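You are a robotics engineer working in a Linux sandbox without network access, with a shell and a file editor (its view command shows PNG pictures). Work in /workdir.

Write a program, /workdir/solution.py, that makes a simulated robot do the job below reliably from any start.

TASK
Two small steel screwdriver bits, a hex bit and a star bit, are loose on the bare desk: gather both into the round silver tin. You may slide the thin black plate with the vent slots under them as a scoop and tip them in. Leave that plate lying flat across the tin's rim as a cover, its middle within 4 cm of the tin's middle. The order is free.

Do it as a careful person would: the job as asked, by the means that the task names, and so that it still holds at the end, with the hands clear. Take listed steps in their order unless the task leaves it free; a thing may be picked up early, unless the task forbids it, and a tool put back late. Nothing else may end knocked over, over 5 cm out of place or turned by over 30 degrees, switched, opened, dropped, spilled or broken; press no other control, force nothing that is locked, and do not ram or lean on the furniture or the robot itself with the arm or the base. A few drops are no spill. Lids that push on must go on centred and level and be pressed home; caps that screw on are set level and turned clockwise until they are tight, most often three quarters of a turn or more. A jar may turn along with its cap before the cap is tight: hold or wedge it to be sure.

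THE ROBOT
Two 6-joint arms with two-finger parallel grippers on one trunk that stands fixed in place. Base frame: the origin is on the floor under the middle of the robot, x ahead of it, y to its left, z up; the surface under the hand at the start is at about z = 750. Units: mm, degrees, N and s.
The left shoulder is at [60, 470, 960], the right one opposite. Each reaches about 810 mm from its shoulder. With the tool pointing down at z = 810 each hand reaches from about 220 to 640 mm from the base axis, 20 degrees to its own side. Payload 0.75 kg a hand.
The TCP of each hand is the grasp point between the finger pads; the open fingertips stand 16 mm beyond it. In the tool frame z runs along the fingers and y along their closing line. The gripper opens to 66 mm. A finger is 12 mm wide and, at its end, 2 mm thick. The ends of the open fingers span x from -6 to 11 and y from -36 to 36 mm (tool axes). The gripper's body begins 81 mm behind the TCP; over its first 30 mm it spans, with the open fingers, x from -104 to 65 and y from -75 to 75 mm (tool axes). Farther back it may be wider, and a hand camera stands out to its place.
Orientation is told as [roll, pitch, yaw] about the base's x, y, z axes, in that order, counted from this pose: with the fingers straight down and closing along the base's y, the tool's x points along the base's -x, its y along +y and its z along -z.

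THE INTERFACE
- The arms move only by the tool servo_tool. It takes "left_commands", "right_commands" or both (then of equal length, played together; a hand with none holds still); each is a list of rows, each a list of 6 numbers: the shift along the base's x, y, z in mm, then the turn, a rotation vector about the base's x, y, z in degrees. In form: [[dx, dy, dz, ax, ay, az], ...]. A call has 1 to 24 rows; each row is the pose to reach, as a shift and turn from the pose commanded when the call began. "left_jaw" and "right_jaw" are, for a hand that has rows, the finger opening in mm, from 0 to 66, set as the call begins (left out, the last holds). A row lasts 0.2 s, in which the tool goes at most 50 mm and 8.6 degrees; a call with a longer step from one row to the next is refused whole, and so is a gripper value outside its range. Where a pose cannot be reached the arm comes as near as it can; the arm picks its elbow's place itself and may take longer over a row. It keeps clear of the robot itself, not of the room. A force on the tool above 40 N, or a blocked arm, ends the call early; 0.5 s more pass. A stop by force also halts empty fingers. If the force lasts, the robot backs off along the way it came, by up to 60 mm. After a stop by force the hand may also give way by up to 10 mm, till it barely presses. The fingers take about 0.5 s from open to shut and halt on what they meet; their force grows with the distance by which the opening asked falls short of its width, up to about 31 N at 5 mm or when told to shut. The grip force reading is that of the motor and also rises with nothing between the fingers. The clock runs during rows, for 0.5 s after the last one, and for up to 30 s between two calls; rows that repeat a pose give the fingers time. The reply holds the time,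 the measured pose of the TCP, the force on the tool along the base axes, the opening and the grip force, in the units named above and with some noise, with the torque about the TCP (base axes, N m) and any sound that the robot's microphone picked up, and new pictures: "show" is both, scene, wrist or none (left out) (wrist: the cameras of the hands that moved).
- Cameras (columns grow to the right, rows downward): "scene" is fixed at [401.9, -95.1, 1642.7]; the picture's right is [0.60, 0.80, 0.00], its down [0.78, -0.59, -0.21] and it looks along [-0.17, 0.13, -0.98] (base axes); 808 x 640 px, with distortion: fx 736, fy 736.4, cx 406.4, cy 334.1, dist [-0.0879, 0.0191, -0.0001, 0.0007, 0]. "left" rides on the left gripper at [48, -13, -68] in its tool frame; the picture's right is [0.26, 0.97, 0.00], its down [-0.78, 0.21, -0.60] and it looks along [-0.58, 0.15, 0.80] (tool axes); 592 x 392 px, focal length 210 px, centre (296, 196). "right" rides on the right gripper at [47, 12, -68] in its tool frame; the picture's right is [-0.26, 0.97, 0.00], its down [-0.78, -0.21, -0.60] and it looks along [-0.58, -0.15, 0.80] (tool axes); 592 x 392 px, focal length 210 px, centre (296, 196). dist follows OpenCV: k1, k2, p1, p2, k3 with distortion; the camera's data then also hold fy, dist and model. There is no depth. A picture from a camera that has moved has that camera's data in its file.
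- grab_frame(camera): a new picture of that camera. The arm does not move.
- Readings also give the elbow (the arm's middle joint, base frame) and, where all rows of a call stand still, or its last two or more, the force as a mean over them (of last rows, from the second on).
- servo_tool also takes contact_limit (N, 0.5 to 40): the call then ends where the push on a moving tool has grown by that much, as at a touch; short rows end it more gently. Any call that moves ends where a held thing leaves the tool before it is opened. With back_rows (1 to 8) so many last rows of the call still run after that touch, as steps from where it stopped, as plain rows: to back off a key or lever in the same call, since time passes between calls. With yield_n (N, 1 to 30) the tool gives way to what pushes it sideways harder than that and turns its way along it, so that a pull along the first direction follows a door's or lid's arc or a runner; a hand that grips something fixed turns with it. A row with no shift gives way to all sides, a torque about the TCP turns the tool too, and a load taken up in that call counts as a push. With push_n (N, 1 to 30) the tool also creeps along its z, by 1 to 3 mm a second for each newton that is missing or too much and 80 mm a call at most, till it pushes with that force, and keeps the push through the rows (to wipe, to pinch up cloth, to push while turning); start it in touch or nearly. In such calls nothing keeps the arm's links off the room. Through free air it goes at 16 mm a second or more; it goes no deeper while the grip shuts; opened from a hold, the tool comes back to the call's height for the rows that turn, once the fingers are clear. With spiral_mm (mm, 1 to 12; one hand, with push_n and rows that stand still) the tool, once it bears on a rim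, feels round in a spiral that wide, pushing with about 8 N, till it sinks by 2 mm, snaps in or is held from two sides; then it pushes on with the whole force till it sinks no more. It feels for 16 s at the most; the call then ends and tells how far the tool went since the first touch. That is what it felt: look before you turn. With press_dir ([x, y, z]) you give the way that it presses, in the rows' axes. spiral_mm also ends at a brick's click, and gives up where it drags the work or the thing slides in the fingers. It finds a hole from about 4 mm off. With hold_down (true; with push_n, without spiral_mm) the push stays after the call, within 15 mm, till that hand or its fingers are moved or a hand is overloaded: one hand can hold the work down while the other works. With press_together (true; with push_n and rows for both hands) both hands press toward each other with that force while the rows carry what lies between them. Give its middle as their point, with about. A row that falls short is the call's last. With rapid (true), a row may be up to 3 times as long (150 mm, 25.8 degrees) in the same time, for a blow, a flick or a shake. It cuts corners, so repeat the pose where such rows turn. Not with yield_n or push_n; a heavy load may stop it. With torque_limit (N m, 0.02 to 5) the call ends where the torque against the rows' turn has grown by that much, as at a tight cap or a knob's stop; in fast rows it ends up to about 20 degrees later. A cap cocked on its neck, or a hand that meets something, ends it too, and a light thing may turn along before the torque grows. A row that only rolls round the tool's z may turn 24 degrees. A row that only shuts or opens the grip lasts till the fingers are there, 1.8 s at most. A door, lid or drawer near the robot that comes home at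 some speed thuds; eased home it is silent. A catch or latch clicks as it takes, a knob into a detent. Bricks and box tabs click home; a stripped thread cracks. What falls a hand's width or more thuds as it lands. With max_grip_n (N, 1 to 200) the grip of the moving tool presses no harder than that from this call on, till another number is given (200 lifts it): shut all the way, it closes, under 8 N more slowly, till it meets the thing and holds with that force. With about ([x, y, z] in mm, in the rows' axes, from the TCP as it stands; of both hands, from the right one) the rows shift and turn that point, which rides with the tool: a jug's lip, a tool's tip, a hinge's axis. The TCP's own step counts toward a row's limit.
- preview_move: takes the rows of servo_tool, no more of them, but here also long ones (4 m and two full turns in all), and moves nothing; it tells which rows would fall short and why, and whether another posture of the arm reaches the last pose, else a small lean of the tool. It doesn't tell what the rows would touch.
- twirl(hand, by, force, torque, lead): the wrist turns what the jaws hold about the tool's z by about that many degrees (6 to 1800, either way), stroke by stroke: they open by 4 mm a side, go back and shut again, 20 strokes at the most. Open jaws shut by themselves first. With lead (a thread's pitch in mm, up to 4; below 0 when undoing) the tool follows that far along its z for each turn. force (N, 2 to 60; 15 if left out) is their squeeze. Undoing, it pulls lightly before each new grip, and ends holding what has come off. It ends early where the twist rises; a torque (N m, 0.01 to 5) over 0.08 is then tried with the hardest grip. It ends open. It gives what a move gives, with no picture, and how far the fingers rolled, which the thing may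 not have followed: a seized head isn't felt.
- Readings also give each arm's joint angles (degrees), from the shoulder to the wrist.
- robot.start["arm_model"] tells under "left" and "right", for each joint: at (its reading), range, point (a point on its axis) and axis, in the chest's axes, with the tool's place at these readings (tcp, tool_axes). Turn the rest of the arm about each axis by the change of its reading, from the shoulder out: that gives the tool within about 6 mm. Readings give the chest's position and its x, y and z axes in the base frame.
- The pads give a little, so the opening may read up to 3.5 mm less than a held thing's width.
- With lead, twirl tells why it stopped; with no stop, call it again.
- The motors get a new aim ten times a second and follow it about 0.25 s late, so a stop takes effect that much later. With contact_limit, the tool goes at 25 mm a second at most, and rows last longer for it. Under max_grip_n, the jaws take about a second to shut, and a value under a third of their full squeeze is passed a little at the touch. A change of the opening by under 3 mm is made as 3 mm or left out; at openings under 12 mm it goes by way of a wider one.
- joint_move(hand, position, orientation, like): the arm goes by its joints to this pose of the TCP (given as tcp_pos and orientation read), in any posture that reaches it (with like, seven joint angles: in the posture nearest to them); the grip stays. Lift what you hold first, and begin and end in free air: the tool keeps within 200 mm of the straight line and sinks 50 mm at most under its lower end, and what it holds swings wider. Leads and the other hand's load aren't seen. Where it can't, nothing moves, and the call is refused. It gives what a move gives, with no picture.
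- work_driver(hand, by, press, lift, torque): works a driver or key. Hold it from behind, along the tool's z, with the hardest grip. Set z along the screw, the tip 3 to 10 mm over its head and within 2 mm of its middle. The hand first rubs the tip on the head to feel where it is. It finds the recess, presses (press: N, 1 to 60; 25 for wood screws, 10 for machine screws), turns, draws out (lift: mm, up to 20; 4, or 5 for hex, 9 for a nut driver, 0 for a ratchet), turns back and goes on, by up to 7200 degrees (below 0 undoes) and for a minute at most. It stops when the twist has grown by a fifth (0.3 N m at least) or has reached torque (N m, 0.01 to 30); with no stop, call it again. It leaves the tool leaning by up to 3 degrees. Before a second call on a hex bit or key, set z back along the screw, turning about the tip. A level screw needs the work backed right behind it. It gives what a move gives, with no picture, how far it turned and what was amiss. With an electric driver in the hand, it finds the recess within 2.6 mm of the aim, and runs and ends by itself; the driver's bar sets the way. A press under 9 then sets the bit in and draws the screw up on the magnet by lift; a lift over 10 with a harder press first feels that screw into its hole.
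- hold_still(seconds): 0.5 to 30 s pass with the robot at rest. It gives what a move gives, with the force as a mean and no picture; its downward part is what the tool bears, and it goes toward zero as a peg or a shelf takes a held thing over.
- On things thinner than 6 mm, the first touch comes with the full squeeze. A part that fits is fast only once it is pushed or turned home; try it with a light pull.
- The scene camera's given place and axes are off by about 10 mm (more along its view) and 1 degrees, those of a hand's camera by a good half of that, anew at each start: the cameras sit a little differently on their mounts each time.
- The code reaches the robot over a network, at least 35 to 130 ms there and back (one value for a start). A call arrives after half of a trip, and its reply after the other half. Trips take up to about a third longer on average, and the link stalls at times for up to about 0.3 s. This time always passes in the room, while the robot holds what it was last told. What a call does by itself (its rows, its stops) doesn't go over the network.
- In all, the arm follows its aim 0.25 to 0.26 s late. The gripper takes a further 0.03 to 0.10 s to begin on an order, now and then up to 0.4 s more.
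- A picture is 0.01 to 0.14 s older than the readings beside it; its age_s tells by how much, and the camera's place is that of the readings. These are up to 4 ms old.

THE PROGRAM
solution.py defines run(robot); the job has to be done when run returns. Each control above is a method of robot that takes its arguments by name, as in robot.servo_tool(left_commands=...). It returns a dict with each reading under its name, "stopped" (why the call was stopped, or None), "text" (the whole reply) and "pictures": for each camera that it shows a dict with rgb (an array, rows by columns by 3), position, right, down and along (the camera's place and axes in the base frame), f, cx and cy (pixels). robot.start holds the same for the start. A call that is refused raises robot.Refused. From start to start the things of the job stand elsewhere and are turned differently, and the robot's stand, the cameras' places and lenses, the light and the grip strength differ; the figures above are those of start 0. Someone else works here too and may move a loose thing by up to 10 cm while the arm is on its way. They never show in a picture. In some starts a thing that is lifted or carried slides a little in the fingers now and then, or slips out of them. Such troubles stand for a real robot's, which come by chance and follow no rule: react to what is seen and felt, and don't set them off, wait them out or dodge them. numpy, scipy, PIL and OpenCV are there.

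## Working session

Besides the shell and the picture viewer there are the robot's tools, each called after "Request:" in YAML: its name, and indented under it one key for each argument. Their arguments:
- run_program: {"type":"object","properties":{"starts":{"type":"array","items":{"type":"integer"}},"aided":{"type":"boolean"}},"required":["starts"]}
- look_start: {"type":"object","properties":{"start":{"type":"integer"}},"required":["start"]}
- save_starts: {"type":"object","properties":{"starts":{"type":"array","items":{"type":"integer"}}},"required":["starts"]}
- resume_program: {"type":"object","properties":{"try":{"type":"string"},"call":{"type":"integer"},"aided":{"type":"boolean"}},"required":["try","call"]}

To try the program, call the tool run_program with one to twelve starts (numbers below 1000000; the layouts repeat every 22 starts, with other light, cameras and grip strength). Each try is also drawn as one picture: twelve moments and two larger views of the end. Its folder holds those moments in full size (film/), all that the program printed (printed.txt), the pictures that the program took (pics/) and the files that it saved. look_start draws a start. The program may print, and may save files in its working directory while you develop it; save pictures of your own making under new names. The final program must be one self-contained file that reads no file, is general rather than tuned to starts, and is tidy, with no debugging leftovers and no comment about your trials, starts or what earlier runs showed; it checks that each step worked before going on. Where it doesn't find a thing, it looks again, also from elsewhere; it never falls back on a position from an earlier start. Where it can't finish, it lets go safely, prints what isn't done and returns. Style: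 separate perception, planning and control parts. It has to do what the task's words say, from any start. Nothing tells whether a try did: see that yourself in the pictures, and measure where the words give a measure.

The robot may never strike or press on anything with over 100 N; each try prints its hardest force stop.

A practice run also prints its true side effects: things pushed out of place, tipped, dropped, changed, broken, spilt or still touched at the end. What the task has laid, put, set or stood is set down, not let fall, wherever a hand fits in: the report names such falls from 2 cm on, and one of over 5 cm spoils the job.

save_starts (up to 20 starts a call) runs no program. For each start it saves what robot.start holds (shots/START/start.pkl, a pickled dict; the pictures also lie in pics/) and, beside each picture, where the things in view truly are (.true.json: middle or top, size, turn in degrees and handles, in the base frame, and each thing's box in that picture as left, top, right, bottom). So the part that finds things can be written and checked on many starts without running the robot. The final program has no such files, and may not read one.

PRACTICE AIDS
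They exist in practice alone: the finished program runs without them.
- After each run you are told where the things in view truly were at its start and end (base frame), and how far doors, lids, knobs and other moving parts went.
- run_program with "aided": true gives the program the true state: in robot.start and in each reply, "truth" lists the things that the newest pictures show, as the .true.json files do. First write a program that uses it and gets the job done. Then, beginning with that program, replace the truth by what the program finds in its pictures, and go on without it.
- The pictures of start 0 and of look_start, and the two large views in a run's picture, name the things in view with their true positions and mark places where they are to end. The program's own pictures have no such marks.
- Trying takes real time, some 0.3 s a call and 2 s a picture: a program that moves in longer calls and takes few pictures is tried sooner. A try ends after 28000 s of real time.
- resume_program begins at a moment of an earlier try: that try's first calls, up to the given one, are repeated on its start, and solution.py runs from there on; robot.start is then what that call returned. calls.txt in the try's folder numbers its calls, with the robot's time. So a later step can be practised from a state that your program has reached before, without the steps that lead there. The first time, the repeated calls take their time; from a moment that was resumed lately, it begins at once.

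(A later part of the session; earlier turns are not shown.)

```bash
cd /workdir && cat src/c_plan.py src/d_ctl.py src/e_job.py; cat build.sh tr.sh dev/rec.py
```

```text
# ======================================================================================
# Planning
# ======================================================================================

MOST_STRETCH = 0.945     # share of its full span to which an arm is stretched
CARRY_HEIGHT = 38.0      # just over the rim, so that nothing can fall far
# Lowest corners of the gripper's body and of its camera (tool axes).
BODY_CORNERS = np.array([[x, y, -81.0] for x in (-104, 65) for y in (-75, 75)] + [[60.0, 0.0, -58.0]])


class Kinematics:
    """One arm's joints, from the robot's arm model."""

    def __init__(self, model, chest):
        self.movable = [j for j, axis in enumerate(model["axis"]) if any(axis)]
        self.rest = np.array(model["at"])[self.movable]
        self.points = chest.to_outer(np.array(model["point"])[self.movable])
        self.axes = np.array(model["axis"])[self.movable] @ chest.axes.T
        self.tcp = chest.to_outer(model["tcp"])
        self.shoulder, elbow, wrist = self.points[[1, 2, 4]]
        self.span = np.linalg.norm(elbow - self.shoulder) + np.linalg.norm(wrist - elbow)
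        self.hand_length = np.linalg.norm(self.tcp - wrist)

    def jacobian(self, joints):
        """Shift and turn of the tool for one degree of each joint."""
        frame, axes, points = lying(0, 0, 0), [], []
        for axis, point, angle in zip(self.axes, self.points, joints - self.rest):
            axes.append(frame.axes @ axis)
            points.append(frame.to_outer(point))
            rotation = turn(axis * angle)
            frame = frame @ Pose(point - rotation @ point, rotation)
        levers = frame.to_outer(self.tcp) - np.array(points)
        return np.c_[np.radians(np.cross(axes, levers)), axes].T

    def stretch(self, tool):
        return np.linalg.norm(tool.at - self.hand_length * tool.axes[:, 2] - self.shoulder) / self.span

    def outward(self, point):
        """The heading from the shoulder to a point."""
        return heading(point - self.shoulder)

    def facing(self, thing):
        """The thing's pose, turned end for end if need be so that x points away from the shoulder."""
        away = thing.axes[:2, 0] @ (thing.at - self.shoulder)[:2] >= 0
        return thing if away else thing @ lying(0, 0, 0, 180)


def tips_at(point, axes, depth=BIT_WIDTH):
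    """The tool pose that has the middle of the fingertips' lowest few millimetres at a point."""
    corners = TIP_CORNERS @ axes.T
    lowest = corners[:, 2].min()
    weights = np.clip(depth - (corners[:, 2] - lowest), 0.3, None)
    return Pose(point - np.r_[np.average(corners[:, :2], 0, weights), lowest], axes)


def tips_height(tool, opening=0.0):
    """Height of the lowest corner of each fingertip."""
    return tool.to_outer(on_both_fingers(TIP_CORNERS, opening))[:, 2].reshape(2, 2).min(1)


class Surroundings:
    """What stands near a thing, as seen in one view."""

    def __init__(self, view, thing, size, tin):
        self.top = top = TopView(view, thing.at[2], 1.0, thing.at, 90)
        self.tin = tin
        taken = ((top.wood() < 0.3) & (top.seen > 0)).astype(np.uint8)
        corners = np.array([[x, y, 0] for x in (-1, 1) for y in (-1, 1)]) * np.r_[np.add(size, 6) / 2, 0]
        known = [thing.to_outer(corners)]
        if tin is not None:
            rim = tin.at + 1.1 * rim_outline().points
            rays = rim - view.pose.at
            known.append(view.pose.at + rays * (top.z - view.pose.at[2]) / rays[:, 2:])
        for outline in known:
            cv2.fillConvexPoly(taken, cv2.convexHull(np.round(top.cells(outline)).astype(np.int32)), 0)
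        taken = cv2.morphologyEx(taken, cv2.MORPH_OPEN, np.ones((3, 3)))
        self.free = np.minimum(cv2.distanceTransform(1 - taken, cv2.DIST_L2, 3), 50)

    def clearance(self, tool, opening):
        """The least gap between the fingers and anything near them."""
        shell = [[x, y, 16 - h] for h in range(0, 45, 4)
                 for x in (-1.5 - 0.36 * h, 3.0, 8.2 + 0.2 * h) for y in (0.0, 2.2 + 0.43 * h)]
        points = tool.to_outer(on_both_fingers(shell, opening))
        points = points[points[:, 2] < self.top.z + TIN_HEIGHT + 4]
        gap = sample(self.free, self.top.cells(points)).min() - 1
        if self.tin is not None:
            gap = min(gap, np.linalg.norm(points[:, :2] - self.tin.at[:2], axis=1).min() - TIN_RADIUS)
        return gap


@dataclass
class BitGrasp:
    pitch: float
    roll: float
    opening: float
    cost: float = 0.0

    def pose(self, kinematics, bit, desk_z):
        """The tool on the bit's thick half, with the lower fingertip on the desk."""
        axes = tool_axes(heading(kinematics.facing(bit).axes[:, 0]), self.pitch, self.roll)
        tool = tips_at(np.r_[bit.to_outer([5.0, 0, 0])[:2], desk_z], axes)
        return tool.moved(UP * (desk_z - tips_height(tool, self.opening).min()))


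def plan_bit_grasp(kinematics, bit, desk_z, surroundings=None):
    """The most upright, widest grasp that is in reach and keeps clear of the bit's neighbours."""
    options = []
    for pitch, roll, opening in product((4, -6, -16, -26, 14), (0, 7, -7, 14, -14, 21, -21), (24, 18, 13)):
        grasp = BitGrasp(pitch, roll, opening)
        tool = grasp.pose(kinematics, bit, desk_z)
        stretch = max(kinematics.stretch(tool), kinematics.stretch(tool.moved(60 * UP)))
        if stretch > MOST_STRETCH or tool.to_outer(BODY_CORNERS)[:, 2].min() < desk_z + 40:
            continue
        gap = surroundings.clearance(tool, opening) if surroundings else np.inf
        grasp.cost = (0.15 * abs(pitch - 4) + 0.3 * abs(roll) + 0.3 * (24 - opening)
                      + 2.0 * max(0.0, 6 - gap) + 3.0 * stretch)
        options.append(grasp)
    return min(options, key=lambda grasp: grasp.cost, default=None)


def plan_tin_visit(kinematics, tin, axes):
    """Tool axes that reach into the tin: the given ones if they do, else the most upright."""
    yaw = kinematics.outward(tin.at)
    for option in [axes] + [tool_axes(yaw, pitch) for pitch in range(0, -41, -5)]:
        tool = tips_at(tin.at - 25 * UP, option)
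        if max(kinematics.stretch(tool), kinematics.stretch(tool.moved(50 * UP))) < MOST_STRETCH:
            return option
    return None


def plate_grip(pitch):
    """The tool's pose in the plate's frame: fingertips level with its underside, across its middle."""
    return tips_at(-PLATE_THICKNESS * UP, tool_axes(0, pitch), PLATE_THICKNESS)


def reaches_plate(kinematics, plate, grip, spare=0.0):
    tool = kinematics.facing(plate) @ grip
    return max(kinematics.stretch(tool), kinematics.stretch(tool.moved(50 * UP))) < MOST_STRETCH - spare


def plate_laid_at(kinematics, point):
    """The plate lying flat on a point, lengthwise away from the shoulder."""
    return lying(*(point + PLATE_THICKNESS * UP), kinematics.outward(point))


def plan_plate_pitch(kinematics, plate, goal):
    """The least lean of the tool with which the arm reaches both the plate and its goal."""
    for spare, pitch in product((0.02, 0.0), (-10, -15, -20, -25, -30, -35)):
        if all(reaches_plate(kinematics, pose, plate_grip(pitch), spare)
               for pose in (plate, plate_laid_at(kinematics, goal))):
            return pitch
    return None


# ======================================================================================
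# Control
# ======================================================================================

# Half the band (degrees) that each joint's command crosses before friction lets the joint follow.
JOINT_PLAY = np.array([0.13, 0.95, 0.42, 0.28, 0.35, 0.3])
MOST_ROWS = 22


class StepFailed(Exception):
    """A step did not work; the job looks at the desk again and goes on from what it sees."""


class Arm:
    """Moves one arm and looks through its camera. Poses are in the frame of its readings."""

    def __init__(self, robot, side):
        self.robot, self.side = robot, side
        start = robot.start
        chest = Pose(np.array(start["chest position"]), np.array(start["chest axes"]).T)
        self.kinematics = Kinematics(start["arm_model"][side], chest)
        self.play = np.zeros(6)          # where each joint's command stands in its band, -1 to 1
        self.desk_z = DESK_Z             # the desk's height as this arm reads it
        self.read(start)
        self.nominal_mount = self.pose.inverse() @ camera_pose(start["pictures"][side])
        self.mounts = []
        self.calibrate(start["pictures"][side])

    def read(self, reply):
        axes = Rotation.from_euler("xyz", reply[f"{self.side}_orientation"], degrees=True).as_matrix()
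        self.pose = Pose(np.array(reply[f"{self.side}_tcp_pos"], float), axes @ TOOL_DOWN)
        self.joints = np.array(reply[f"{self.side}_joint angles"])[self.kinematics.movable]
        self.opening = reply[f"{self.side}_gripper_width"]
        self.grip_force = reply[f"{self.side}_grip_force"]
        self.lift_force = reply[f"{self.side}_wrist_force"][2]

    # ---- Seeing

    def calibrate(self, picture):
        mount = locate_camera(picture, self.nominal_mount, self.opening)
        if mount is not None:
            self.mounts.append(self.nominal_mount.step_to(mount))

    def look(self):
        picture = self.robot.grab_frame(camera=self.side)["pictures"][self.side]
        if self.opening > JAW_OPEN - 2 and len(self.mounts) < 5:
            self.calibrate(picture)
        change = np.median(self.mounts, axis=0) if self.mounts else np.zeros(6)
        view = View(picture, self.pose @ self.nominal_mount.moved(change[:3], change[3:]))
        view.hide_fingers(self.pose, self.opening)
        return view

    # ---- Moving

    def send(self, rows, jaw=None):
        order = {f"{self.side}_commands": np.round(rows, 3).tolist()}
        if jaw is not None:
            order[f"{self.side}_jaw"] = float(jaw)
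        reply = self.robot.servo_tool(**order)
        self.read(reply)
        if reply["stopped"]:
            self.play[:] = 0
            raise StepFailed(f"the {self.side} arm {reply['stopped']}")

    def move(self, target, pace=22.0, jaw=None):
        """Go straight to a pose; each joint's command leads by its friction band."""
        step = self.pose.step_to(target)
        count = int(np.ceil(max(np.linalg.norm(step[:3]) / pace, np.linalg.norm(step[3:]) / 4.5, 1)))
        if count > MOST_ROWS:
            self.move(self.pose.moved(step[:3] / 2, step[3:] / 2), pace, jaw)
            return self.move(target, pace)
        joints, play, rows = self.joints.copy(), self.play.copy(), []
        jacobian = self.kinematics.jacobian(joints)
        first_lead = jacobian @ (JOINT_PLAY * play)
        for row in range(1, count + 1):
            advance = np.linalg.solve(jacobian, step / count)
            joints += advance
            play = np.clip(play + advance / (0.03 + 0.2 * JOINT_PLAY * (JOINT_PLAY < 0.4)), -1, 1)
            jacobian = self.kinematics.jacobian(joints)
            lead, done = jacobian @ (JOINT_PLAY * play), step * row / count
            rotation = turn(lead[3:]) @ turn(done[3:]) @ turn(-first_lead[3:])
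            rows.append(np.r_[done[:3] + lead[:3] - first_lead[:3], turn_vector(rotation)])
        short = np.abs(joints - self.joints) < 2.0
        self.send(rows + rows[-1:], jaw)
        missed = np.linalg.solve(jacobian, self.pose.step_to(target))
        self.play = np.clip(play + short * missed / JOINT_PLAY, -1, 1)

    def settle(self, target, within=1.5, degrees=1.0, **options):
        """Move to a pose and correct till the readings agree with it."""
        for _ in range(4):
            self.move(target, **options)
            step = self.pose.step_to(target)
            if np.linalg.norm(step[:3]) < within and np.linalg.norm(step[3:]) < degrees:
                return
        if np.linalg.norm(step[:3]) > 15:
            raise StepFailed(f"the {self.side} arm does not reach its goal")

    def carry(self, target):
        """Go level to a pose in short legs, so that the height is kept."""
        start, step = self.pose, self.pose.step_to(target)
        legs = int(np.ceil(max(np.linalg.norm(step[:3]) / 60, np.linalg.norm(step[3:]) / 25, 1)))
        for leg in range(1, legs):
            self.move(start.moved(step[:3] * leg / legs, step[3:] * leg / legs), pace=15)
        self.settle(target, within=2.0, pace=15)

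    def rise(self, height, pace=10.0):
        """Go straight up till the fingertips are this high over the desk."""
        lack = self.desk_z + height - tips_height(self.pose, self.opening).min()
        if lack > 1:
            self.settle(self.pose.moved(lack * UP), within=4.0, degrees=3.0, pace=pace)

    def touch_down(self, target, beyond):
        """Sink along the vertical through a pose till something holds the hand up; False if nothing does."""
        shortfalls, forces = [], [self.lift_force]
        while self.pose.at[2] > target.at[2] - beyond:
            height = self.pose.at[2] - 1.5
            self.move(Pose(np.r_[target.at[:2], height], target.axes))
            shortfalls.append(self.pose.at[2] - height)
            forces.append(self.lift_force)
            if sum(shortfalls[-3:]) > 2.4 and shortfalls[-1] > 0.9 and forces[-1] > min(forces[-5:]) + 2.5:
                return True
            if len(shortfalls) > 40:
                break
        return False

    def set_jaw(self, opening):
        self.send(np.zeros((4, 6)), opening)

    def park(self):
        """Go up and aside, out of the scene camera's view of the work."""
        shoulder = self.kinematics.shoulder
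        target = Pose(np.array([shoulder[0] + 170, 0.83 * shoulder[1], DESK_Z + 270]), tool_axes(0))
        if np.linalg.norm(target.at - self.pose.at) > 30:
            self.rise(70)
            self.move(target, jaw=JAW_OPEN)

    def approach(self, target):
        """Come from the parking place, or from anywhere above the things, to a pose over the desk."""
        if flat_distance(self.pose.at, target.at) > 60:
            self.rise(70)
            self.move(target.moved(40 * UP), jaw=JAW_OPEN)
        self.settle(target, within=3.0, degrees=2.0, jaw=JAW_OPEN)


# ======================================================================================
# The job
# ======================================================================================

def note(*words):
    pass


class Job:
    def __init__(self, robot):
        self.robot = robot
        self.arms = [Arm(robot, side) for side in ("left", "right")]

    def scene(self):
        return View(self.robot.grab_frame(camera="scene")["pictures"]["scene"])

    def survey(self):
        for arm in self.arms:
            arm.park()
        view = self.scene()
        return find_bits(view), find_tin(view), find_plate(view)

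    def pick_bit(self, arm, bit):
        kin = arm.kinematics
        grasp = plan_bit_grasp(kin, bit, arm.desk_z)
        arm.approach(grasp.pose(kin, bit, arm.desk_z).moved(55 * UP))
        for height, radius in ((22, 45), (11, 20), (None, 15)):
            view = arm.look()
            found = find_bits(view, arm.desk_z, bit.at, radius + 25)
            note("bits", [(b.pose.at - bit.at, round(heading(b.pose.axes[:, 0])), round(b.score, 2)) for b in found])
            if not found:
                raise StepFailed("the bit is not where it was seen")
            bit = found[0].pose
            if radius == 45:
                tin = find_tin(view, arm.desk_z, bit.at, 130)
                fit = tin and fit_rim(view, tin.pose)
                note("tin", tin and (tin.pose.at, tin.score), fit and (fit.pose.at, fit.matched.sum(), fit.seen.sum()))
                near = Surroundings(view, bit, (BIT_LENGTH, BIT_WIDTH), fit and fit.pose)
                grasp = plan_bit_grasp(kin, bit, arm.desk_z, near)
                note(grasp, near.clearance(grasp.pose(kin, bit, arm.desk_z), grasp.opening))
            target = grasp.pose(kin, bit, arm.desk_z)
            if height:
                arm.settle(target.moved(height * UP), jaw=grasp.opening, pace=12)
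        if not arm.touch_down(target, 15):
            raise StepFailed("the desk is not felt")
        arm.desk_z = tips_height(arm.pose, arm.opening).min()
        found = find_bits(arm.look(), arm.desk_z, bit.at, 40)
        note("desk", arm.desk_z, [arm.pose.to_inner(b.pose.at) for b in found])
        arm.set_jaw(0)
        arm.rise(CARRY_HEIGHT)
        arm.look()

    def drop_bit(self, arm, tin):
        axes = plan_tin_visit(arm.kinematics, tin, arm.pose.axes)
        rim = lying(*tin.at[:2], arm.desk_z + TIN_HEIGHT)
        for _ in range(2):
            arm.carry(tips_at(np.r_[rim.at[:2], arm.desk_z + CARRY_HEIGHT], axes))
            view = arm.look()
            tin = find_tin(view, arm.desk_z, rim.at, 130)
            fit = tin and fit_rim(view, tin.pose)
            note("tin", tin and (tin.pose.at, tin.score), fit and (fit.pose.at, fit.matched.sum(), fit.seen.sum()))
            rim = fit.pose
        arm.settle(tips_at(rim.at + (9 - TIN_HEIGHT) * UP, axes), pace=8)
        arm.look()
        arm.set_jaw(16)
        arm.rise(60)
        arm.set_jaw(66)
        arm.look()

    def cover(self, arm, plate, tin):
        kin = arm.kinematics
        grip = plate_grip(plan_plate_pitch(kin, plate, tin.at))
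        plate = kin.facing(plate)
        arm.approach((plate @ grip).moved(55 * UP))
        view = arm.look()
        found = find_plate(view, arm.desk_z, plate.at, 120)
        plate = kin.facing(found.pose)

        def measure(view, plate, error):
            fit = fit_plate(view, plate, error)
            rel = fit.pose.inverse() @ arm.pose
            note("plate", fit.pose.at, turn_vector(fit.pose.axes @ lying(0, 0, 0, -90).axes.T), fit.matched.sum(), fit.seen.sum(),
                 "tips", tips_height(rel, arm.opening) + PLATE_THICKNESS, "off", grip.step_to(rel))
            return fit.pose
        plate = measure(view, plate, 8)
        for height in (20, 6):
            arm.settle((plate @ grip).moved(height * UP), within=1.0, degrees=0.4, pace=12)
            plate = measure(arm.look(), plate, 4)
        arm.touch_down(plate @ grip, 5)
        plate = measure(arm.look(), plate, 3)
        arm.desk_z = tips_height(arm.pose, arm.opening).min()
        arm.set_jaw(PLATE_WIDTH - 7)
        plate = measure(arm.look(), plate, 4)
        held = arm.pose.inverse() @ plate
        arm.rise(CARRY_HEIGHT)
        held = arm.pose.inverse() @ measure(arm.look(), arm.pose @ held, 4)
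        rim = lying(*tin.at[:2], arm.desk_z + TIN_HEIGHT)
        corners = np.array([[x, y, 0] for x in (-52, 52) for y in (-28, 28)])
        for back in (60, 0, 0):
            goal = plate_laid_at(kin, np.r_[rim.at[:2], arm.desk_z + CARRY_HEIGHT])
            arm.carry(goal @ lying(-back, 0, 0) @ held.inverse())
            view = arm.look()
            held = arm.pose.inverse() @ measure(view, arm.pose @ held, 4)
            view.hide((arm.pose @ held).to_outer(corners))
            tin = find_tin(view, arm.desk_z, rim.at, 130)
            fit = fit_rim(view, tin.pose if tin and back else rim)
            note("tin", tin and (tin.pose.at, tin.score), fit and (fit.pose.at, fit.matched.sum(), fit.seen.sum()))
            rim = fit.pose if fit else rim
        arm.touch_down(plate_laid_at(kin, rim.at) @ held.inverse(), 8)
        measure(arm.look(), arm.pose @ held, 4)
        arm.set_jaw(62)
        arm.rise(80)
        arm.look()

    def run(self):
        bits, tin, plate = self.survey()
        note([(b.pose.at, b.score) for b in bits], tin.pose.at, plate.pose.at)
        for bit in bits[:2]:
            plans = [(plan_bit_grasp(arm.kinematics, bit.pose, arm.desk_z), arm) for arm in self.arms]
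            arm = min((p for p in plans if p[0]), key=lambda p: p[0].cost)[1]
            self.pick_bit(arm, bit.pose)
            self.drop_bit(arm, tin.pose)
            arm.park()
        bits, tin, plate = self.survey()
        self.cover(self.arms[0], plate.pose, tin.pose)
        self.survey()


def run(robot):
    Job(robot).run()
#!/bin/bash
cd /workdir
cat src/a_head.py src/b_per.py src/c_plan.py src/d_ctl.py src/e_job.py > solution.py
[ "$1" = final ] || cat dev/rec.py "$@" >> solution.py
python3 -m py_compile solution.py
#!/bin/bash
# compact trace: tr.sh rundir [from] [to]
awk -v a=${2:-0} -v b=${3:-9999} '/^ *[0-9]+ /{n=$1} n>=a&&n<=b{ if($1=="err"){sub(/^ *err/," e");printf "%s",$0} else printf "\n%s",$0 } END{print ""}' $1/trace.txt | sed -E 's/\[ +/[/g; s/ +/ /g; s/array//g; s/np\.(float|int)(64|32)//g; s/ d\[[^]]*\]//; s/([0-9]\.[0-9]{2})[0-9]+/\1/g'


# ---- development recorder
import pickle as _pickle, traceback as _tb
np.set_printoptions(precision=1, suppress=True, linewidth=200)
_LOG = []
_OUT = open("trace.txt", "w")
def note(*words):
    print("   #", *words, file=_OUT)
class _Rec:
    def __init__(s, r): s._r = r; s.start = r.start; s.Refused = r.Refused; s.n = 0; _LOG.append(dict(r.start, n=0, kind="start"))
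    def __getattr__(s, name):
        def f(**k):
            s.n += 1
            o = getattr(s._r, name)(**k)
            _LOG.append(dict(o, n=s.n, kind=name, args=k))
            if name == "grab_frame": print(f"{s.n:3d} picture {k['camera']}", file=_OUT)
            elif name == "servo_tool":
                h = "left" if "left_commands" in k else "right"; r = k[h + "_commands"]
                print(f"{s.n:3d} {h[0]} t{o['time']:.0f} n{len(r)} d{np.array(r[-1])} p{np.array(o[h+'_tcp_pos'])} o{np.array(o[h+'_orientation'])} Fz{o[h+'_wrist_force'][2]} w{o[h+'_gripper_width']} g{o[h+'_grip_force']} {o['stopped'] or ''} {o.get('sound') or ''}", file=_OUT)
            return o
        return f
_look = Arm.look
def _look2(self, *a, **k):
    v = _look(self, *a, **k); _LOG[-1].update(cam=(v.pose.at, v.pose.axes), tool=(self.pose.at, self.pose.axes), opening=self.opening, desk_z=self.desk_z, side=self.side); return v
Arm.look = _look2
_move = Arm.move
def _move2(self, target, *a, **k):
    _move(self, target, *a, **k); e = target.step_to(self.pose); _LOG[-1].update(err=e)
    print("        err", e, file=_OUT)
Arm.move = _move2
_run = run
def run(robot):
    try: _run(_Rec(robot))
    finally:
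        _OUT.close(); _pickle.dump(_LOG, open("log.pkl", "wb"))
```

```bash
cd /workdir && ./tr.sh runs/006_start0 0 200; ls runs/006_start0 runs/006_start0/pics | head -80
```

```text
 1 l t4 n14 p[229.8 390.7 1027.9] o[-0.4 -0.6 -0.3] Fz5.5 w66.0 g0.1 e [-0.2 0.5 7.9 -0.4 -0.6 -0.3]
 2 r t7 n13 p[228.7 -390.6 1026.6] o[0.7 -0.3 0.1] Fz4.6 w66.0 g0.0 e [-1.1 -0.6 6.6 0.7 -0.3 0.1]
 3 picture scene
 # [(([432.5, 33.7, 752. ]), 0.40), (([463.5, -153.9, 752. ]), 0.35), (([314. , 336.8, 752. ]), 0.18), (([316.3, 324.1, 752. ]), 0.15)] [410. -40. 777.] [368. 112. 751.5]
 4 l t15 n22 p[437.4 38.9 846.4] o[1.3 -4.5 0.5] Fz-1.8 w66.0 g0.1 e [-3.9 5.2 -15.5 1.3 1.5 0.4]
 5 l t16 n3 p[441.8 32.3 822.8] o[-0.3 -6.2 0.3] Fz6.0 w66.0 g0.0 e [0.5 -1.4 0.9 -0.3 -0.2 0.1]
 6 picture left
 # bits [(([-12.3, 8.8, 0. ]), 0, 0.41)]
 # tin (([394.2, -25.6, 777. ]), 0.32) (([396.6, -30.3, 770. ]), (40), (42))
 # BitGrasp(pitch=4, roll=-14, opening=24, cost=(7.02)) 5.92
 7 l t18 n5 p[426.9 45.6 784.3] o[-13.8 4.5 0.4] Fz-6.0 w24.1 g0.0 e [-3.2 -0.6 -5.6 0.2 0.5 0.3]
 8 l t19 n2 p[429.1 48. 788.6] o[-13.5 4.2 -0.3] Fz-7.9 w24.1 g0.1 e [-1. 1.8 -1.3 0.5 0.2 -0.4]
 9 l t20 n2 p[430.9 46.1 791.5] o[-14. 4. 0.3] Fz-6.9 w24.1 g0.1 e [0.8 -0.1 1.6 0. -0. 0.2]
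 10 l t21 n2 p[429.5 46.5 787.8] o[-14.3 4. 0.3] Fz-1.1 w24.1 g0.0 e [-0.6 0.3 -2.1 -0.3 -0. 0.2]
 11 picture left
 # bits [(([-5. , 1.5, 0. ]), 0, 0.37)]
 12 l t22 n2 p[423.9 51.6 775.1] o[-13.8 3.9 0. ] Fz-0.3 w24.1 g0.1 e [-1.2 3.9 -3.8 0.2 -0.1 -0.2]
 13 l t23 n2 p[423.4 47.9 779.6] o[-13.9 4.1 0.1] Fz0.4 w24.1 g0.0 e [-1.7 0.2 0.7 0.1 0.1 -0.1]
 14 l t24 n2 p[425.2 45.8 781.8] o[-14.3 3.8 0. ] Fz1.9 w24.1 g0.0 e [0.1 -1.9 2.9 -0.3 -0.2 -0.1]
 15 l t25 n2 p[425.1 48.6 779.8] o[-14. 4. 0.2] Fz3.2 w24.1 g0.1 e [0. 0.9 0.9 -0. -0. 0.1]
 16 picture left
 # bits [(([-0.8, 0. , 0. ]), -2, 0.35)]
 17 l t26 n2 p[424.4 47.2 779. ] o[-14.1 4.1 -1.8] Fz2.9 w24.1 g0.1 e [-0.1 -0.1 0.7 -0.1 0.1 0. ]
 18 l t27 n2 p[424.3 47.9 776.6] o[-14. 4.1 -2. ] Fz4.6 w24.1 g0.0 e [-0.2 0.6 -0.9 0. 0.1 -0.2]
 19 l t28 n2 p[426.2 47.2 775.8] o[-14.1 3.5 -2. ] Fz5.2 w24.1 g0.1 e [1.7 -0.1 0.7 -0.1 -0.5 -0.2]
 20 l t29 n2 p[425.1 46.4 775.5] o[-14.2 3.9 -1.5] Fz4.4 w24.1 g0.2 e [0.6 -0.9 1.2 -0.2 -0.1 0.3]
 21 l t30 n2 p[422.2 48.4 772.4] o[-13.7 4.4 -1.7] Fz3.3 w24.1 g0.0 e [-2.3 1.1 -1.6 0.3 0.4 0.1]
 22 l t31 n2 p[423.2 47.2 770.1] o[-14.1 4.1 -2.3] Fz5.0 w24.1 g0.1 e [-1.3 -0.1 -0.8 -0.1 0.1 -0.5]
 23 l t32 n2 p[425.8 47.3 768.6] o[-14. 3.8 -2. ] Fz5.0 w24.1 g0.1 e [1.3 -0. 0. -0. -0.2 -0.2]
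 24 l t33 n2 p[425.2 46.4 767.5] o[-14.2 4. -1.8] Fz5.0 w24.1 g0.0 e [0.7 -0.9 0.4 -0.2 0. 0. ]
 25 l t34 n2 p[424.5 47.2 765.9] o[-14.1 4. -1.7] Fz7.4 w23.8 g0.1 e [0. -0.1 -0.1 -0.1 0. 0.1]
 26 l t35 n2 p[424.6 47. 766. ] o[-14.1 4.1 -1.8] Fz7.7 w24.4 g0.7 e [0.1 -0.3 1.6 -0.1 0.1 0. ]
 27 l t36 n2 p[424.6 47. 765.9] o[-14.1 3.7 -1.7] Fz9.8 w24.0 g0.1 e [0.1 -0.3 1.4 -0.1 -0.3 0.1]
 28 picture left
 # desk 747.92 [([9.2, -0.1, 17.1])]
 29 l t37 n4 p[425. 48.5 762.7] o[-13.8 3.6 -2.1] Fz5.1 w0.0 g24.2 
 30 l t39 n5 p[423.6 50.1 793.8] o[-13. 4.4 -1.4] Fz-8.4 w0.0 g23.5 e [-1.4 1.6 -7.2 0.8 0.8 0.6]
 31 l t40 n2 p[424.9 47.5 800.2] o[-13.9 3.7 -1.9] Fz-6.8 w0.0 g24.1 e [-0.1 -1. -0.8 -0.1 0.1 0.2]
 32 picture left
 33 l t42 n6 p[422.7 16.1 808.4] o[-12. -4.3 -19.7] Fz0.7 w0.0 g23.8 e [2.2 -1.4 7.1 -0.7 -0.2 -0.6]
 34 l t43 n6 p[416.2 -13.6 802.1] o[-7.3 -10.3 -36.9] Fz2.9 w0.0 g24.7 e [0.1 -1. -0.4 -0.5 0.4 -0.1]
 35 l t45 n6 p[413.1 -42.1 802.9] o[-0.3 -15. -55.7] Fz1.4 w0.0 g23.9 e [1.3 0.5 -0.7 -0.2 0.2 -0.2]
 36 picture left
 # tin (([392. , -30. , 774.9]), 0.38) (([392.1, -31.4, 772.9]), (42), (42))
 37 l t46 n3 p[392.4 -32. 797.6] o[0. -14.2 -55.2] Fz-5.1 w0.0 g24.7 e [-1.5 2. -6. 0.7 0.5 0.3]
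 38 l t47 n2 p[392.6 -34. 802.6] o[-0.1 -14.9 -55.4] Fz-5.9 w0.0 g24.1 e [-1.3 -0. -1. 0. 0.1 0.1]
 39 picture left
 # tin (([390.1, -31.4, 774.9]), 0.39) (([391.6, -32.4, 773.9]), (49), (51))
 40 l t49 n5 p[393. -34.3 779.9] o[-0.1 -15.1 -55.6] Fz4.6 w0.0 g24.0 e [-0.3 0.7 6.4 -0.1 0. -0.1]
 41 l t50 n2 p[393.2 -35.2 772.4] o[-0.1 -15.4 -55.6] Fz4.8 w0.0 g23.5 e [-0.1 -0.2 -1.1 -0.4 -0.1 -0.1]
 42 picture left
 43 l t52 n4 p[393.2 -35.9 771.1] o[0.3 -15.2 -55.6] Fz3.9 w16.1 g0.2 
 44 l t54 n7 p[392.4 -35.8 818.5] o[0.1 -14.8 -55.8] Fz-8.9 w16.1 g0.0 e [-0.8 0.1 -7.2 0.2 0.4 -0.3]
 45 l t54 n2 p[391.8 -35.2 824.5] o[0.2 -14.8 -55.8] Fz-7.1 w16.1 g0.0 e [-1.4 0.7 -1.2 0.3 0.3 -0.2]
 46 l t56 n4 p[392.4 -35.2 825.3] o[0.2 -14.9 -55.5] Fz-6.7 w65.8 g0.0 
 47 picture left
 48 l t58 n3 p[393.3 -35.2 835.3] o[0.5 -14.8 -55.5] Fz-8.4 w65.8 g0.1 e [0.9 0. -0.4 0.2 -0.2 0.1]
 49 l t61 n13 p[313.1 171.3 946.2] o[-1.5 -8.7 -27.3] Fz-0.1 w65.8 g0.0 e [1.5 -6.2 18.6 -0.5 -1.1 0.2]
 50 l t64 n13 p[230.6 390.1 1026.8] o[-0.4 -1.3 -0.4] Fz1.6 w65.8 g0.1 e [0.6 -0.1 6.8 -0.4 -1.3 -0.4] e [0.6 -0.1 6.8 -0.4 -1.3 -0.4]
 51 r t68 n19 p[468.5 -155.3 848.3] o[-0.2 5.3 1. ] Fz-0.5 w66.0 g0.1 e [-4.9 -1.6 -12.2 -0.2 1.3 -0.4]
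 52 r t70 n3 p[474. -152.3 820.1] o[0.1 3.9 1.7] Fz5.4 w66.0 g0.1 e [0.6 1.4 -0.4 0.1 -0.1 0.2]
 53 picture right
 # bits [(([-17.2, 12.2, 0. ]), 3, 0.37)]
 # tin None None
 # BitGrasp(pitch=4, roll=0, opening=24, cost=(2.62)) 18.72
 54 r t71 n5 p[455.6 -140.9 788.6] o[0.1 3.9 2.5] Fz4.4 w24.1 g0.1 e [-0.5 0.4 1.1 0.1 -0.1 -0.2]
 55 picture right
 # bits [(([1. , 0.9, 0. ]), 3, 0.38)]
 56 r t73 n3 p[456.4 -139.9 775.8] o[-0.1 4.3 2.9] Fz5.0 w24.1 g0.0 e [-0.7 0.5 -0.7 -0.1 0.3 0.3]
 57 picture right
 # bits [(([0. , -0.3, 0. ]), 3, 0.26)]
 58 r t74 n2 p[458.4 -139.9 773.6] o[0.3 3.8 2.7] Fz-2.9 w24.1 g0.2 e [1.3 0.8 -0.7 0.3 -0.2 -0. ]
 59 r t75 n2 p[454.3 -143.3 769.3] o[-0.4 4.7 2.6] Fz3.3 w24.1 g0.1 e [-2.8 -2.6 -2.8 -0.4 0.7 -0.1]
 60 r t76 n2 p[457.1 -141.1 766.9] o[0. 4. 2.5] Fz5.6 w24.1 g0.1 e [-0. -0.4 -0.9 0. -0. -0.2]
 61 r t77 n2 p[457.7 -140.3 767.1] o[0.1 3.9 2.6] Fz7.3 w24.4 g1.0 e [0.6 0.4 1.7 0.1 -0.1 -0.1]
 62 r t78 n2 p[457.8 -140.1 767. ] o[-0.1 3.6 2.9] Fz11.7 w24.6 g0.9 e [0.7 0.6 1.4 -0.1 -0.4 0.2]
 63 r t79 n2 p[457.8 -140.2 767.1] o[0.1 3.8 2.9] Fz9.8 w24.4 g0.5 e [0.7 0.5 1.6 0.1 -0.2 0.2]
 64 picture right
 # desk 751.55 [([10.4, -0.1, 14.3])]
 65 r t80 n4 p[458.5 -144. 766.9] o[-0.1 4.2 2.6] Fz11.3 w3.0 g31.3 
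 66 r t82 n5 p[457.8 -143.2 795.7] o[-0.4 4.6 2.7] Fz-7.1 w2.9 g30.8 e [-0.7 0.8 -9.3 -0.3 0.4 0.1]
 67 r t83 n2 p[458.5 -142.2 804.8] o[-0.1 4.1 2.8] Fz-5.9 w2.9 g30.6 e [0. 1.8 -0.2 0. -0.1 0.2]
 68 picture right
 69 r t84 n5 p[438. -90. 809.8] o[0.4 3.6 2.7] Fz0.1 w2.9 g31.0 e [1.3 1. 4.9 0.5 -0.5 -0.1]
 70 r t86 n5 p[414.3 -40.1 804.8] o[0. 3.9 3. ] Fz1.3 w2.9 g31.6 e [-0.6 -0.4 -0.2 0.1 -0.2 0.2]
 71 picture right
 # tin (([394. , -28. , 778.6]), 0.40) (([393.7, -25.3, 779.4]), (47), (49))
 72 r t87 n3 p[398.8 -24.2 804.5] o[-0.5 4.2 2.9] Fz2.7 w2.9 g31.2 e [0.2 0.9 -0.5 -0.4 0.1 0.1]
 73 picture right
 # tin (([391.7, -27.3, 778.6]), 0.36) (([394.7, -24.5, 780.2]), (38), (45))
 74 r t89 n5 p[400.3 -24.2 776.3] o[-0.1 4.3 2.9] Fz5.1 w2.9 g30.9 e [0.7 -0. -1.3 -0. 0.2 0.1]
 75 r t90 n2 p[400.7 -25.8 773.6] o[-0.4 4.1 2.8] Fz-5.3 w2.9 g31.1 e [1.1 -1.6 -4. -0.3 -0. 0. ]
 76 r t91 n2 p[397.4 -25.2 774.4] o[-0.7 4.4 2.8] Fz-7.5 w2.9 g30.7 e [-2.2 -1. -3.2 -0.6 0.3 0. ]
 77 r t92 n2 p[398.3 -22.4 778.7] o[0.2 4.1 2.9] Fz-4.8 w2.9 g30.5 e [-1.3 1.8 1.1 0.3 0. 0.1]
 78 picture right
 79 r t94 n4 p[398.5 -22.4 779.1] o[0.2 4.1 2.9] Fz-5.6 w15.9 g0.0 
 80 r t95 n6 p[401. -22.7 827.1] o[0. 3.9 2.5] Fz-8.1 w15.9 g0.1 e [2.5 -0.3 0. -0.2 -0.2 -0.4]
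 81 r t97 n4 p[401.6 -22. 828.9] o[0.2 3.7 2.5] Fz-6.0 w66.0 g0.1 
 82 picture right
 83 r t98 n2 p[403.6 -19.6 839.6] o[0.5 3.5 2.2] Fz-8.1 w66.0 g0.0 e [2. 2.4 2.4 0.3 -0.2 -0.3]
 84 r t103 n22 p[233.3 -386.2 1043.3] o[1.7 -1.5 0.1] Fz5.2 w66.0 g0.0 e [3.5 3.8 23.3 1.7 -1.5 0.1]
 85 picture scene
 86 l t111 n22 p[366.5 114.1 853.1] o[-1.2 -19.1 -89.6] Fz0.3 w65.8 g0.1 e [-1.5 2.9 -9.8 0.9 1.1 -0. ]
 87 l t112 n3 p[368.5 111.7 823.9] o[0.1 -20.2 -89.6] Fz6.1 w65.8 g0.1 e [0.5 0.5 1. -0.2 -0.1 0.4]
 88 picture left
 # plate [351.2 128.9 749.2] [1.4 -2.3 -2.1] 88 88 tips [59.1 56.5] off [13.9 20.9 57.9 -2.2 -1.6 2.5]
 89 l t114 n5 p[349.8 128.5 785.5] o[2.3 -18.3 -93.1] Fz5.7 w65.8 g0.0 e [-0.7 0.8 -0.1 0.3 0.1 -0.3]
 90 l t115 n2 p[349.1 127.1 785.1] o[2.2 -18.8 -93. ] Fz5.9 w65.8 g0.1 e [-1.4 -0.6 -0.5 -0.2 0.2 -0.2]
 91 l t116 n2 p[351.2 127.6 784.9] o[2.7 -18.7 -92.8] Fz-7.5 w65.8 g0.0 e [0.7 -0.1 -0.7 -0.1 -0.2 0.1]
 92 l t117 n2 p[351.3 127.4 785.3] o[2.7 -18.7 -92.9] Fz-8.1 w65.8 g0.1 e [0.8 -0.3 -0.3 -0.1 -0.2 0. ]
 93 picture left
 # plate [348.5 126.6 749.5] [1.3 -2.3 -2.4] 128 128 tips [19. 19.3] off [-2.6 4.2 19.1 0.3 -0.1 0.4]
 94 l t118 n3 p[347.4 127.2 771.5] o[2.4 -18.3 -93.1] Fz3.4 w65.8 g0.1 e [-0.4 1.7 -0.4 0.3 -0. 0.1]
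 95 l t119 n2 p[346.8 125.2 771.9] o[2.3 -18.7 -93.3] Fz4.9 w65.8 g0.1 e [-1. -0.3 -0. -0.1 0.1 -0.1]
 96 picture left
 # plate [347.5 126.2 749.6] [1.3 -2.2 -2.4] 133 133 tips [5.9 5.9] off [-0.3 0.2 5.9 -0. -0.1 -0.2]
 97 l t120 n2 p[346.6 124.7 771.3] o[2.3 -18.7 -93.2] Fz6.8 w65.8 g0.0 e [-0.3 -0.4 0.9 -0.1 0. -0.1]
 98 l t121 n2 p[346.8 124.8 769.5] o[2.3 -18.6 -93.2] Fz6.2 w65.8 g0.1 e [-0.1 -0.3 -0.3 0. 0. -0.1]
 99 l t122 n2 p[346.8 125.1 768.3] o[2.4 -18.7 -93.3] Fz4.9 w65.8 g0.1 e [-0.1 0. 0.3 -0.1 -0.1 -0.1]
100 l t123 n2 p[347.1 125.4 766.2] o[2.4 -18.5 -92.9] Fz5.2 w65.8 g0.1 e [0.2 0.3 -0.6 0.1 -0.1 0.3]
101 l t124 n2 p[347. 124.4 765.9] o[2.4 -18.9 -93.3] Fz9.8 w66.0 g1.1 e [0.1 -0.7 1.2 -0.3 -0.1 -0.1]
102 l t125 n2 p[347.2 124.4 765.8] o[2.4 -18.9 -93.1] Fz10.7 w66.0 g0.3 e [0.3 -0.7 1.4 -0.3 -0.1 0.1]
103 l t126 n2 p[347.3 124.6 765.7] o[2.3 -18.6 -92.6] Fz13.0 w66.0 g0.3 e [0.4 -0.5 1.4 0. 0. 0.5]
104 picture left
 # plate [347.7 125.8 749.4] [1.4 -2.1 -2.4] 135 135 tips [-0.1 -0.1] off [0.1 0.2 -0.1 0.1 -0. 0.5]
105 l t128 n4 p[346.3 123.6 765.8] o[2.2 -18.6 -93. ] Fz12.4 w54.3 g30.8 
106 picture left
 # plate [346.9 125.1 749.5] [1.3 -2.3 -2.5] 117 117 tips [-0. -0.2] off [0.4 0.1 -0.1 -0.2 0. 0.2]
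107 l t130 n5 p[344.8 126. 796.1] o[1.8 -17.9 -93. ] Fz-9.7 w54.3 g30.7 e [-1.5 2.4 -7.3 0.7 0.3 -0.1]
108 l t131 n2 p[346.3 122.9 804.4] o[1.9 -18.6 -92.7] Fz-7.5 w54.3 g30.8 e [0. -0.7 1. 0. 0.3 0.2]
109 picture left
 # plate [346.8 124.3 788.1] [0.8 -2.1 -2.3] 117 117 tips [0.1 -0.2] off [0.5 0.2 -0.1 -0.3 0.5 0.2]
110 l t132 n6 p[363. 66.8 803.5] o[2. -19. -73.9] Fz2.5 w54.3 g31.2 e [1.4 1.1 0.1 0.5 -1. 0.5]
111 l t134 n6 p[377.4 9.4 799.9] o[0.1 -19.2 -55.4] Fz3.1 w54.3 g30.7 e [0.5 0.8 -2.5 0.4 -0.2 -0. ]
112 l t135 n2 p[374.6 8.1 799.8] o[-0.7 -19. -55.6] Fz-5.4 w54.3 g31.2 e [-2.3 -0.5 -2.6 0.2 0.6 -0.5]
113 l t136 n2 p[376.7 8.7 800.4] o[-0.2 -19.3 -55.3] Fz-4.9 w54.3 g30.9 e [-0.2 0.1 -2. 0.2 0. -0. ]
114 l t137 n2 p[376.7 8.7 800.8] o[-0.3 -19.3 -55.1] Fz-7.4 w54.3 g31.2 e [-0.2 0.1 -1.6 0.1 0.1 0.2]
115 picture left
runs/006_start0:
calls.txt
film
film.png
log.pkl
pics
printed.txt
solution.py
trace.txt

runs/006_start0/pics:
000_left.json
000_left.png
000_right.json
000_right.png
000_scene.json
000_scene.png
004_scene.json
004_scene.png
008_left.json
008_left.png
014_left.json
014_left.png
019_left.json
019_left.png
033_left.json
033_left.png
038_left.json
038_left.png
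043_left.json
043_left.png
046_left.json
046_left.png
050_left.json
050_left.png
056_left.json
056_left.png
064_right.json
064_right.png
066_right.json
066_right.png
068_right.json
068_right.png
076_right.json
076_right.png
081_right.json
081_right.png
085_right.json
085_right.png
087_right.json
087_right.png
093_right.json
093_right.png
098_right.json
098_right.png
102_scene.json
102_scene.png
106_left.json
106_left.png
112_left.json
112_left.png
115_left.json
115_left.png
124_left.json
124_left.png
126_left.json
126_left.png
130_left.json
130_left.png
136_left.json
136_left.png
```

```bash
cd /workdir && cat mm.py; python3 mm.py runs/006_start0/pics 3 1 '008_left.png' '014_left.png' '019_left.png' '033_left.png' '038_left.png' '050_left.png'
```

```text
import cv2,sys,numpy as np,glob,os
# usage: mm.py rundir cols scale names...
d=sys.argv[1];cols=int(sys.argv[2]);sc=float(sys.argv[3])
fs=[]
for n in sys.argv[4:]: fs+=sorted(glob.glob(f'{d}/{n}.png'))
ims=[]
for f in fs:
    im=cv2.imread(f); im=cv2.resize(im,(int(592*sc),int(392*sc)),interpolation=cv2.INTER_AREA if sc<1 else cv2.INTER_CUBIC)
    cv2.putText(im,os.path.basename(f)[:-4],(5,18),0,0.55,(0,255,255),1); ims.append(im)
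while len(ims)%cols: ims.append(ims[0]*0)
cv2.imwrite('/tmp/m.png',np.vstack([np.hstack(ims[i:i+cols]) for i in range(0,len(ims),cols)]))Traceback (most recent call last):
  File "/workdir/mm.py", line 11, in <module>
    cv2.imwrite('/tmp/m.png',np.vstack([np.hstack(ims[i:i+cols]) for i in range(0,len(ims),cols)]))
                             ~~~~~~~~~^^^^^^^^^^^^^^^^^^^^^^^^^^^^^^^^^^^^^^^^^^^^^^^^^^^^^^^^^^^^
    return _nx.concatenate(arrs, 0, dtype=dtype, casting=casting)
           ~~~~~~~~~~~~~~~^^^^^^^^^^^^^^^^^^^^^^^^^^^^^^^^^^^^^^^
ValueError: need at least one array to concatenate
```

View /tmp/m.png

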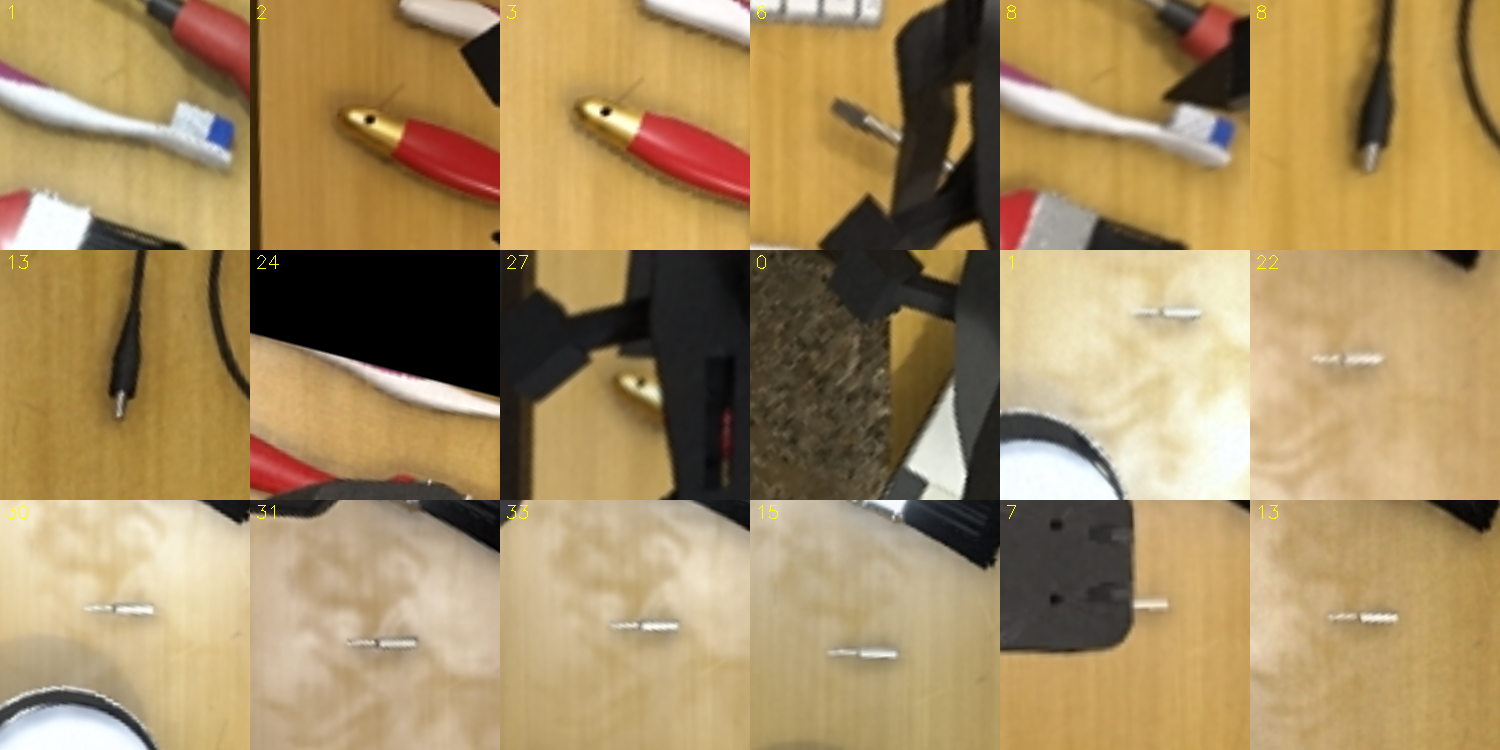

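```bash
cd /workdir && python3 mm.py runs/006_start0/pics 3 1 008_left 014_left 019_left 033_left 038_left 050_left 076_right 081_right 093_right 098_right 130_left 136_left
```

```text
(no output)
```

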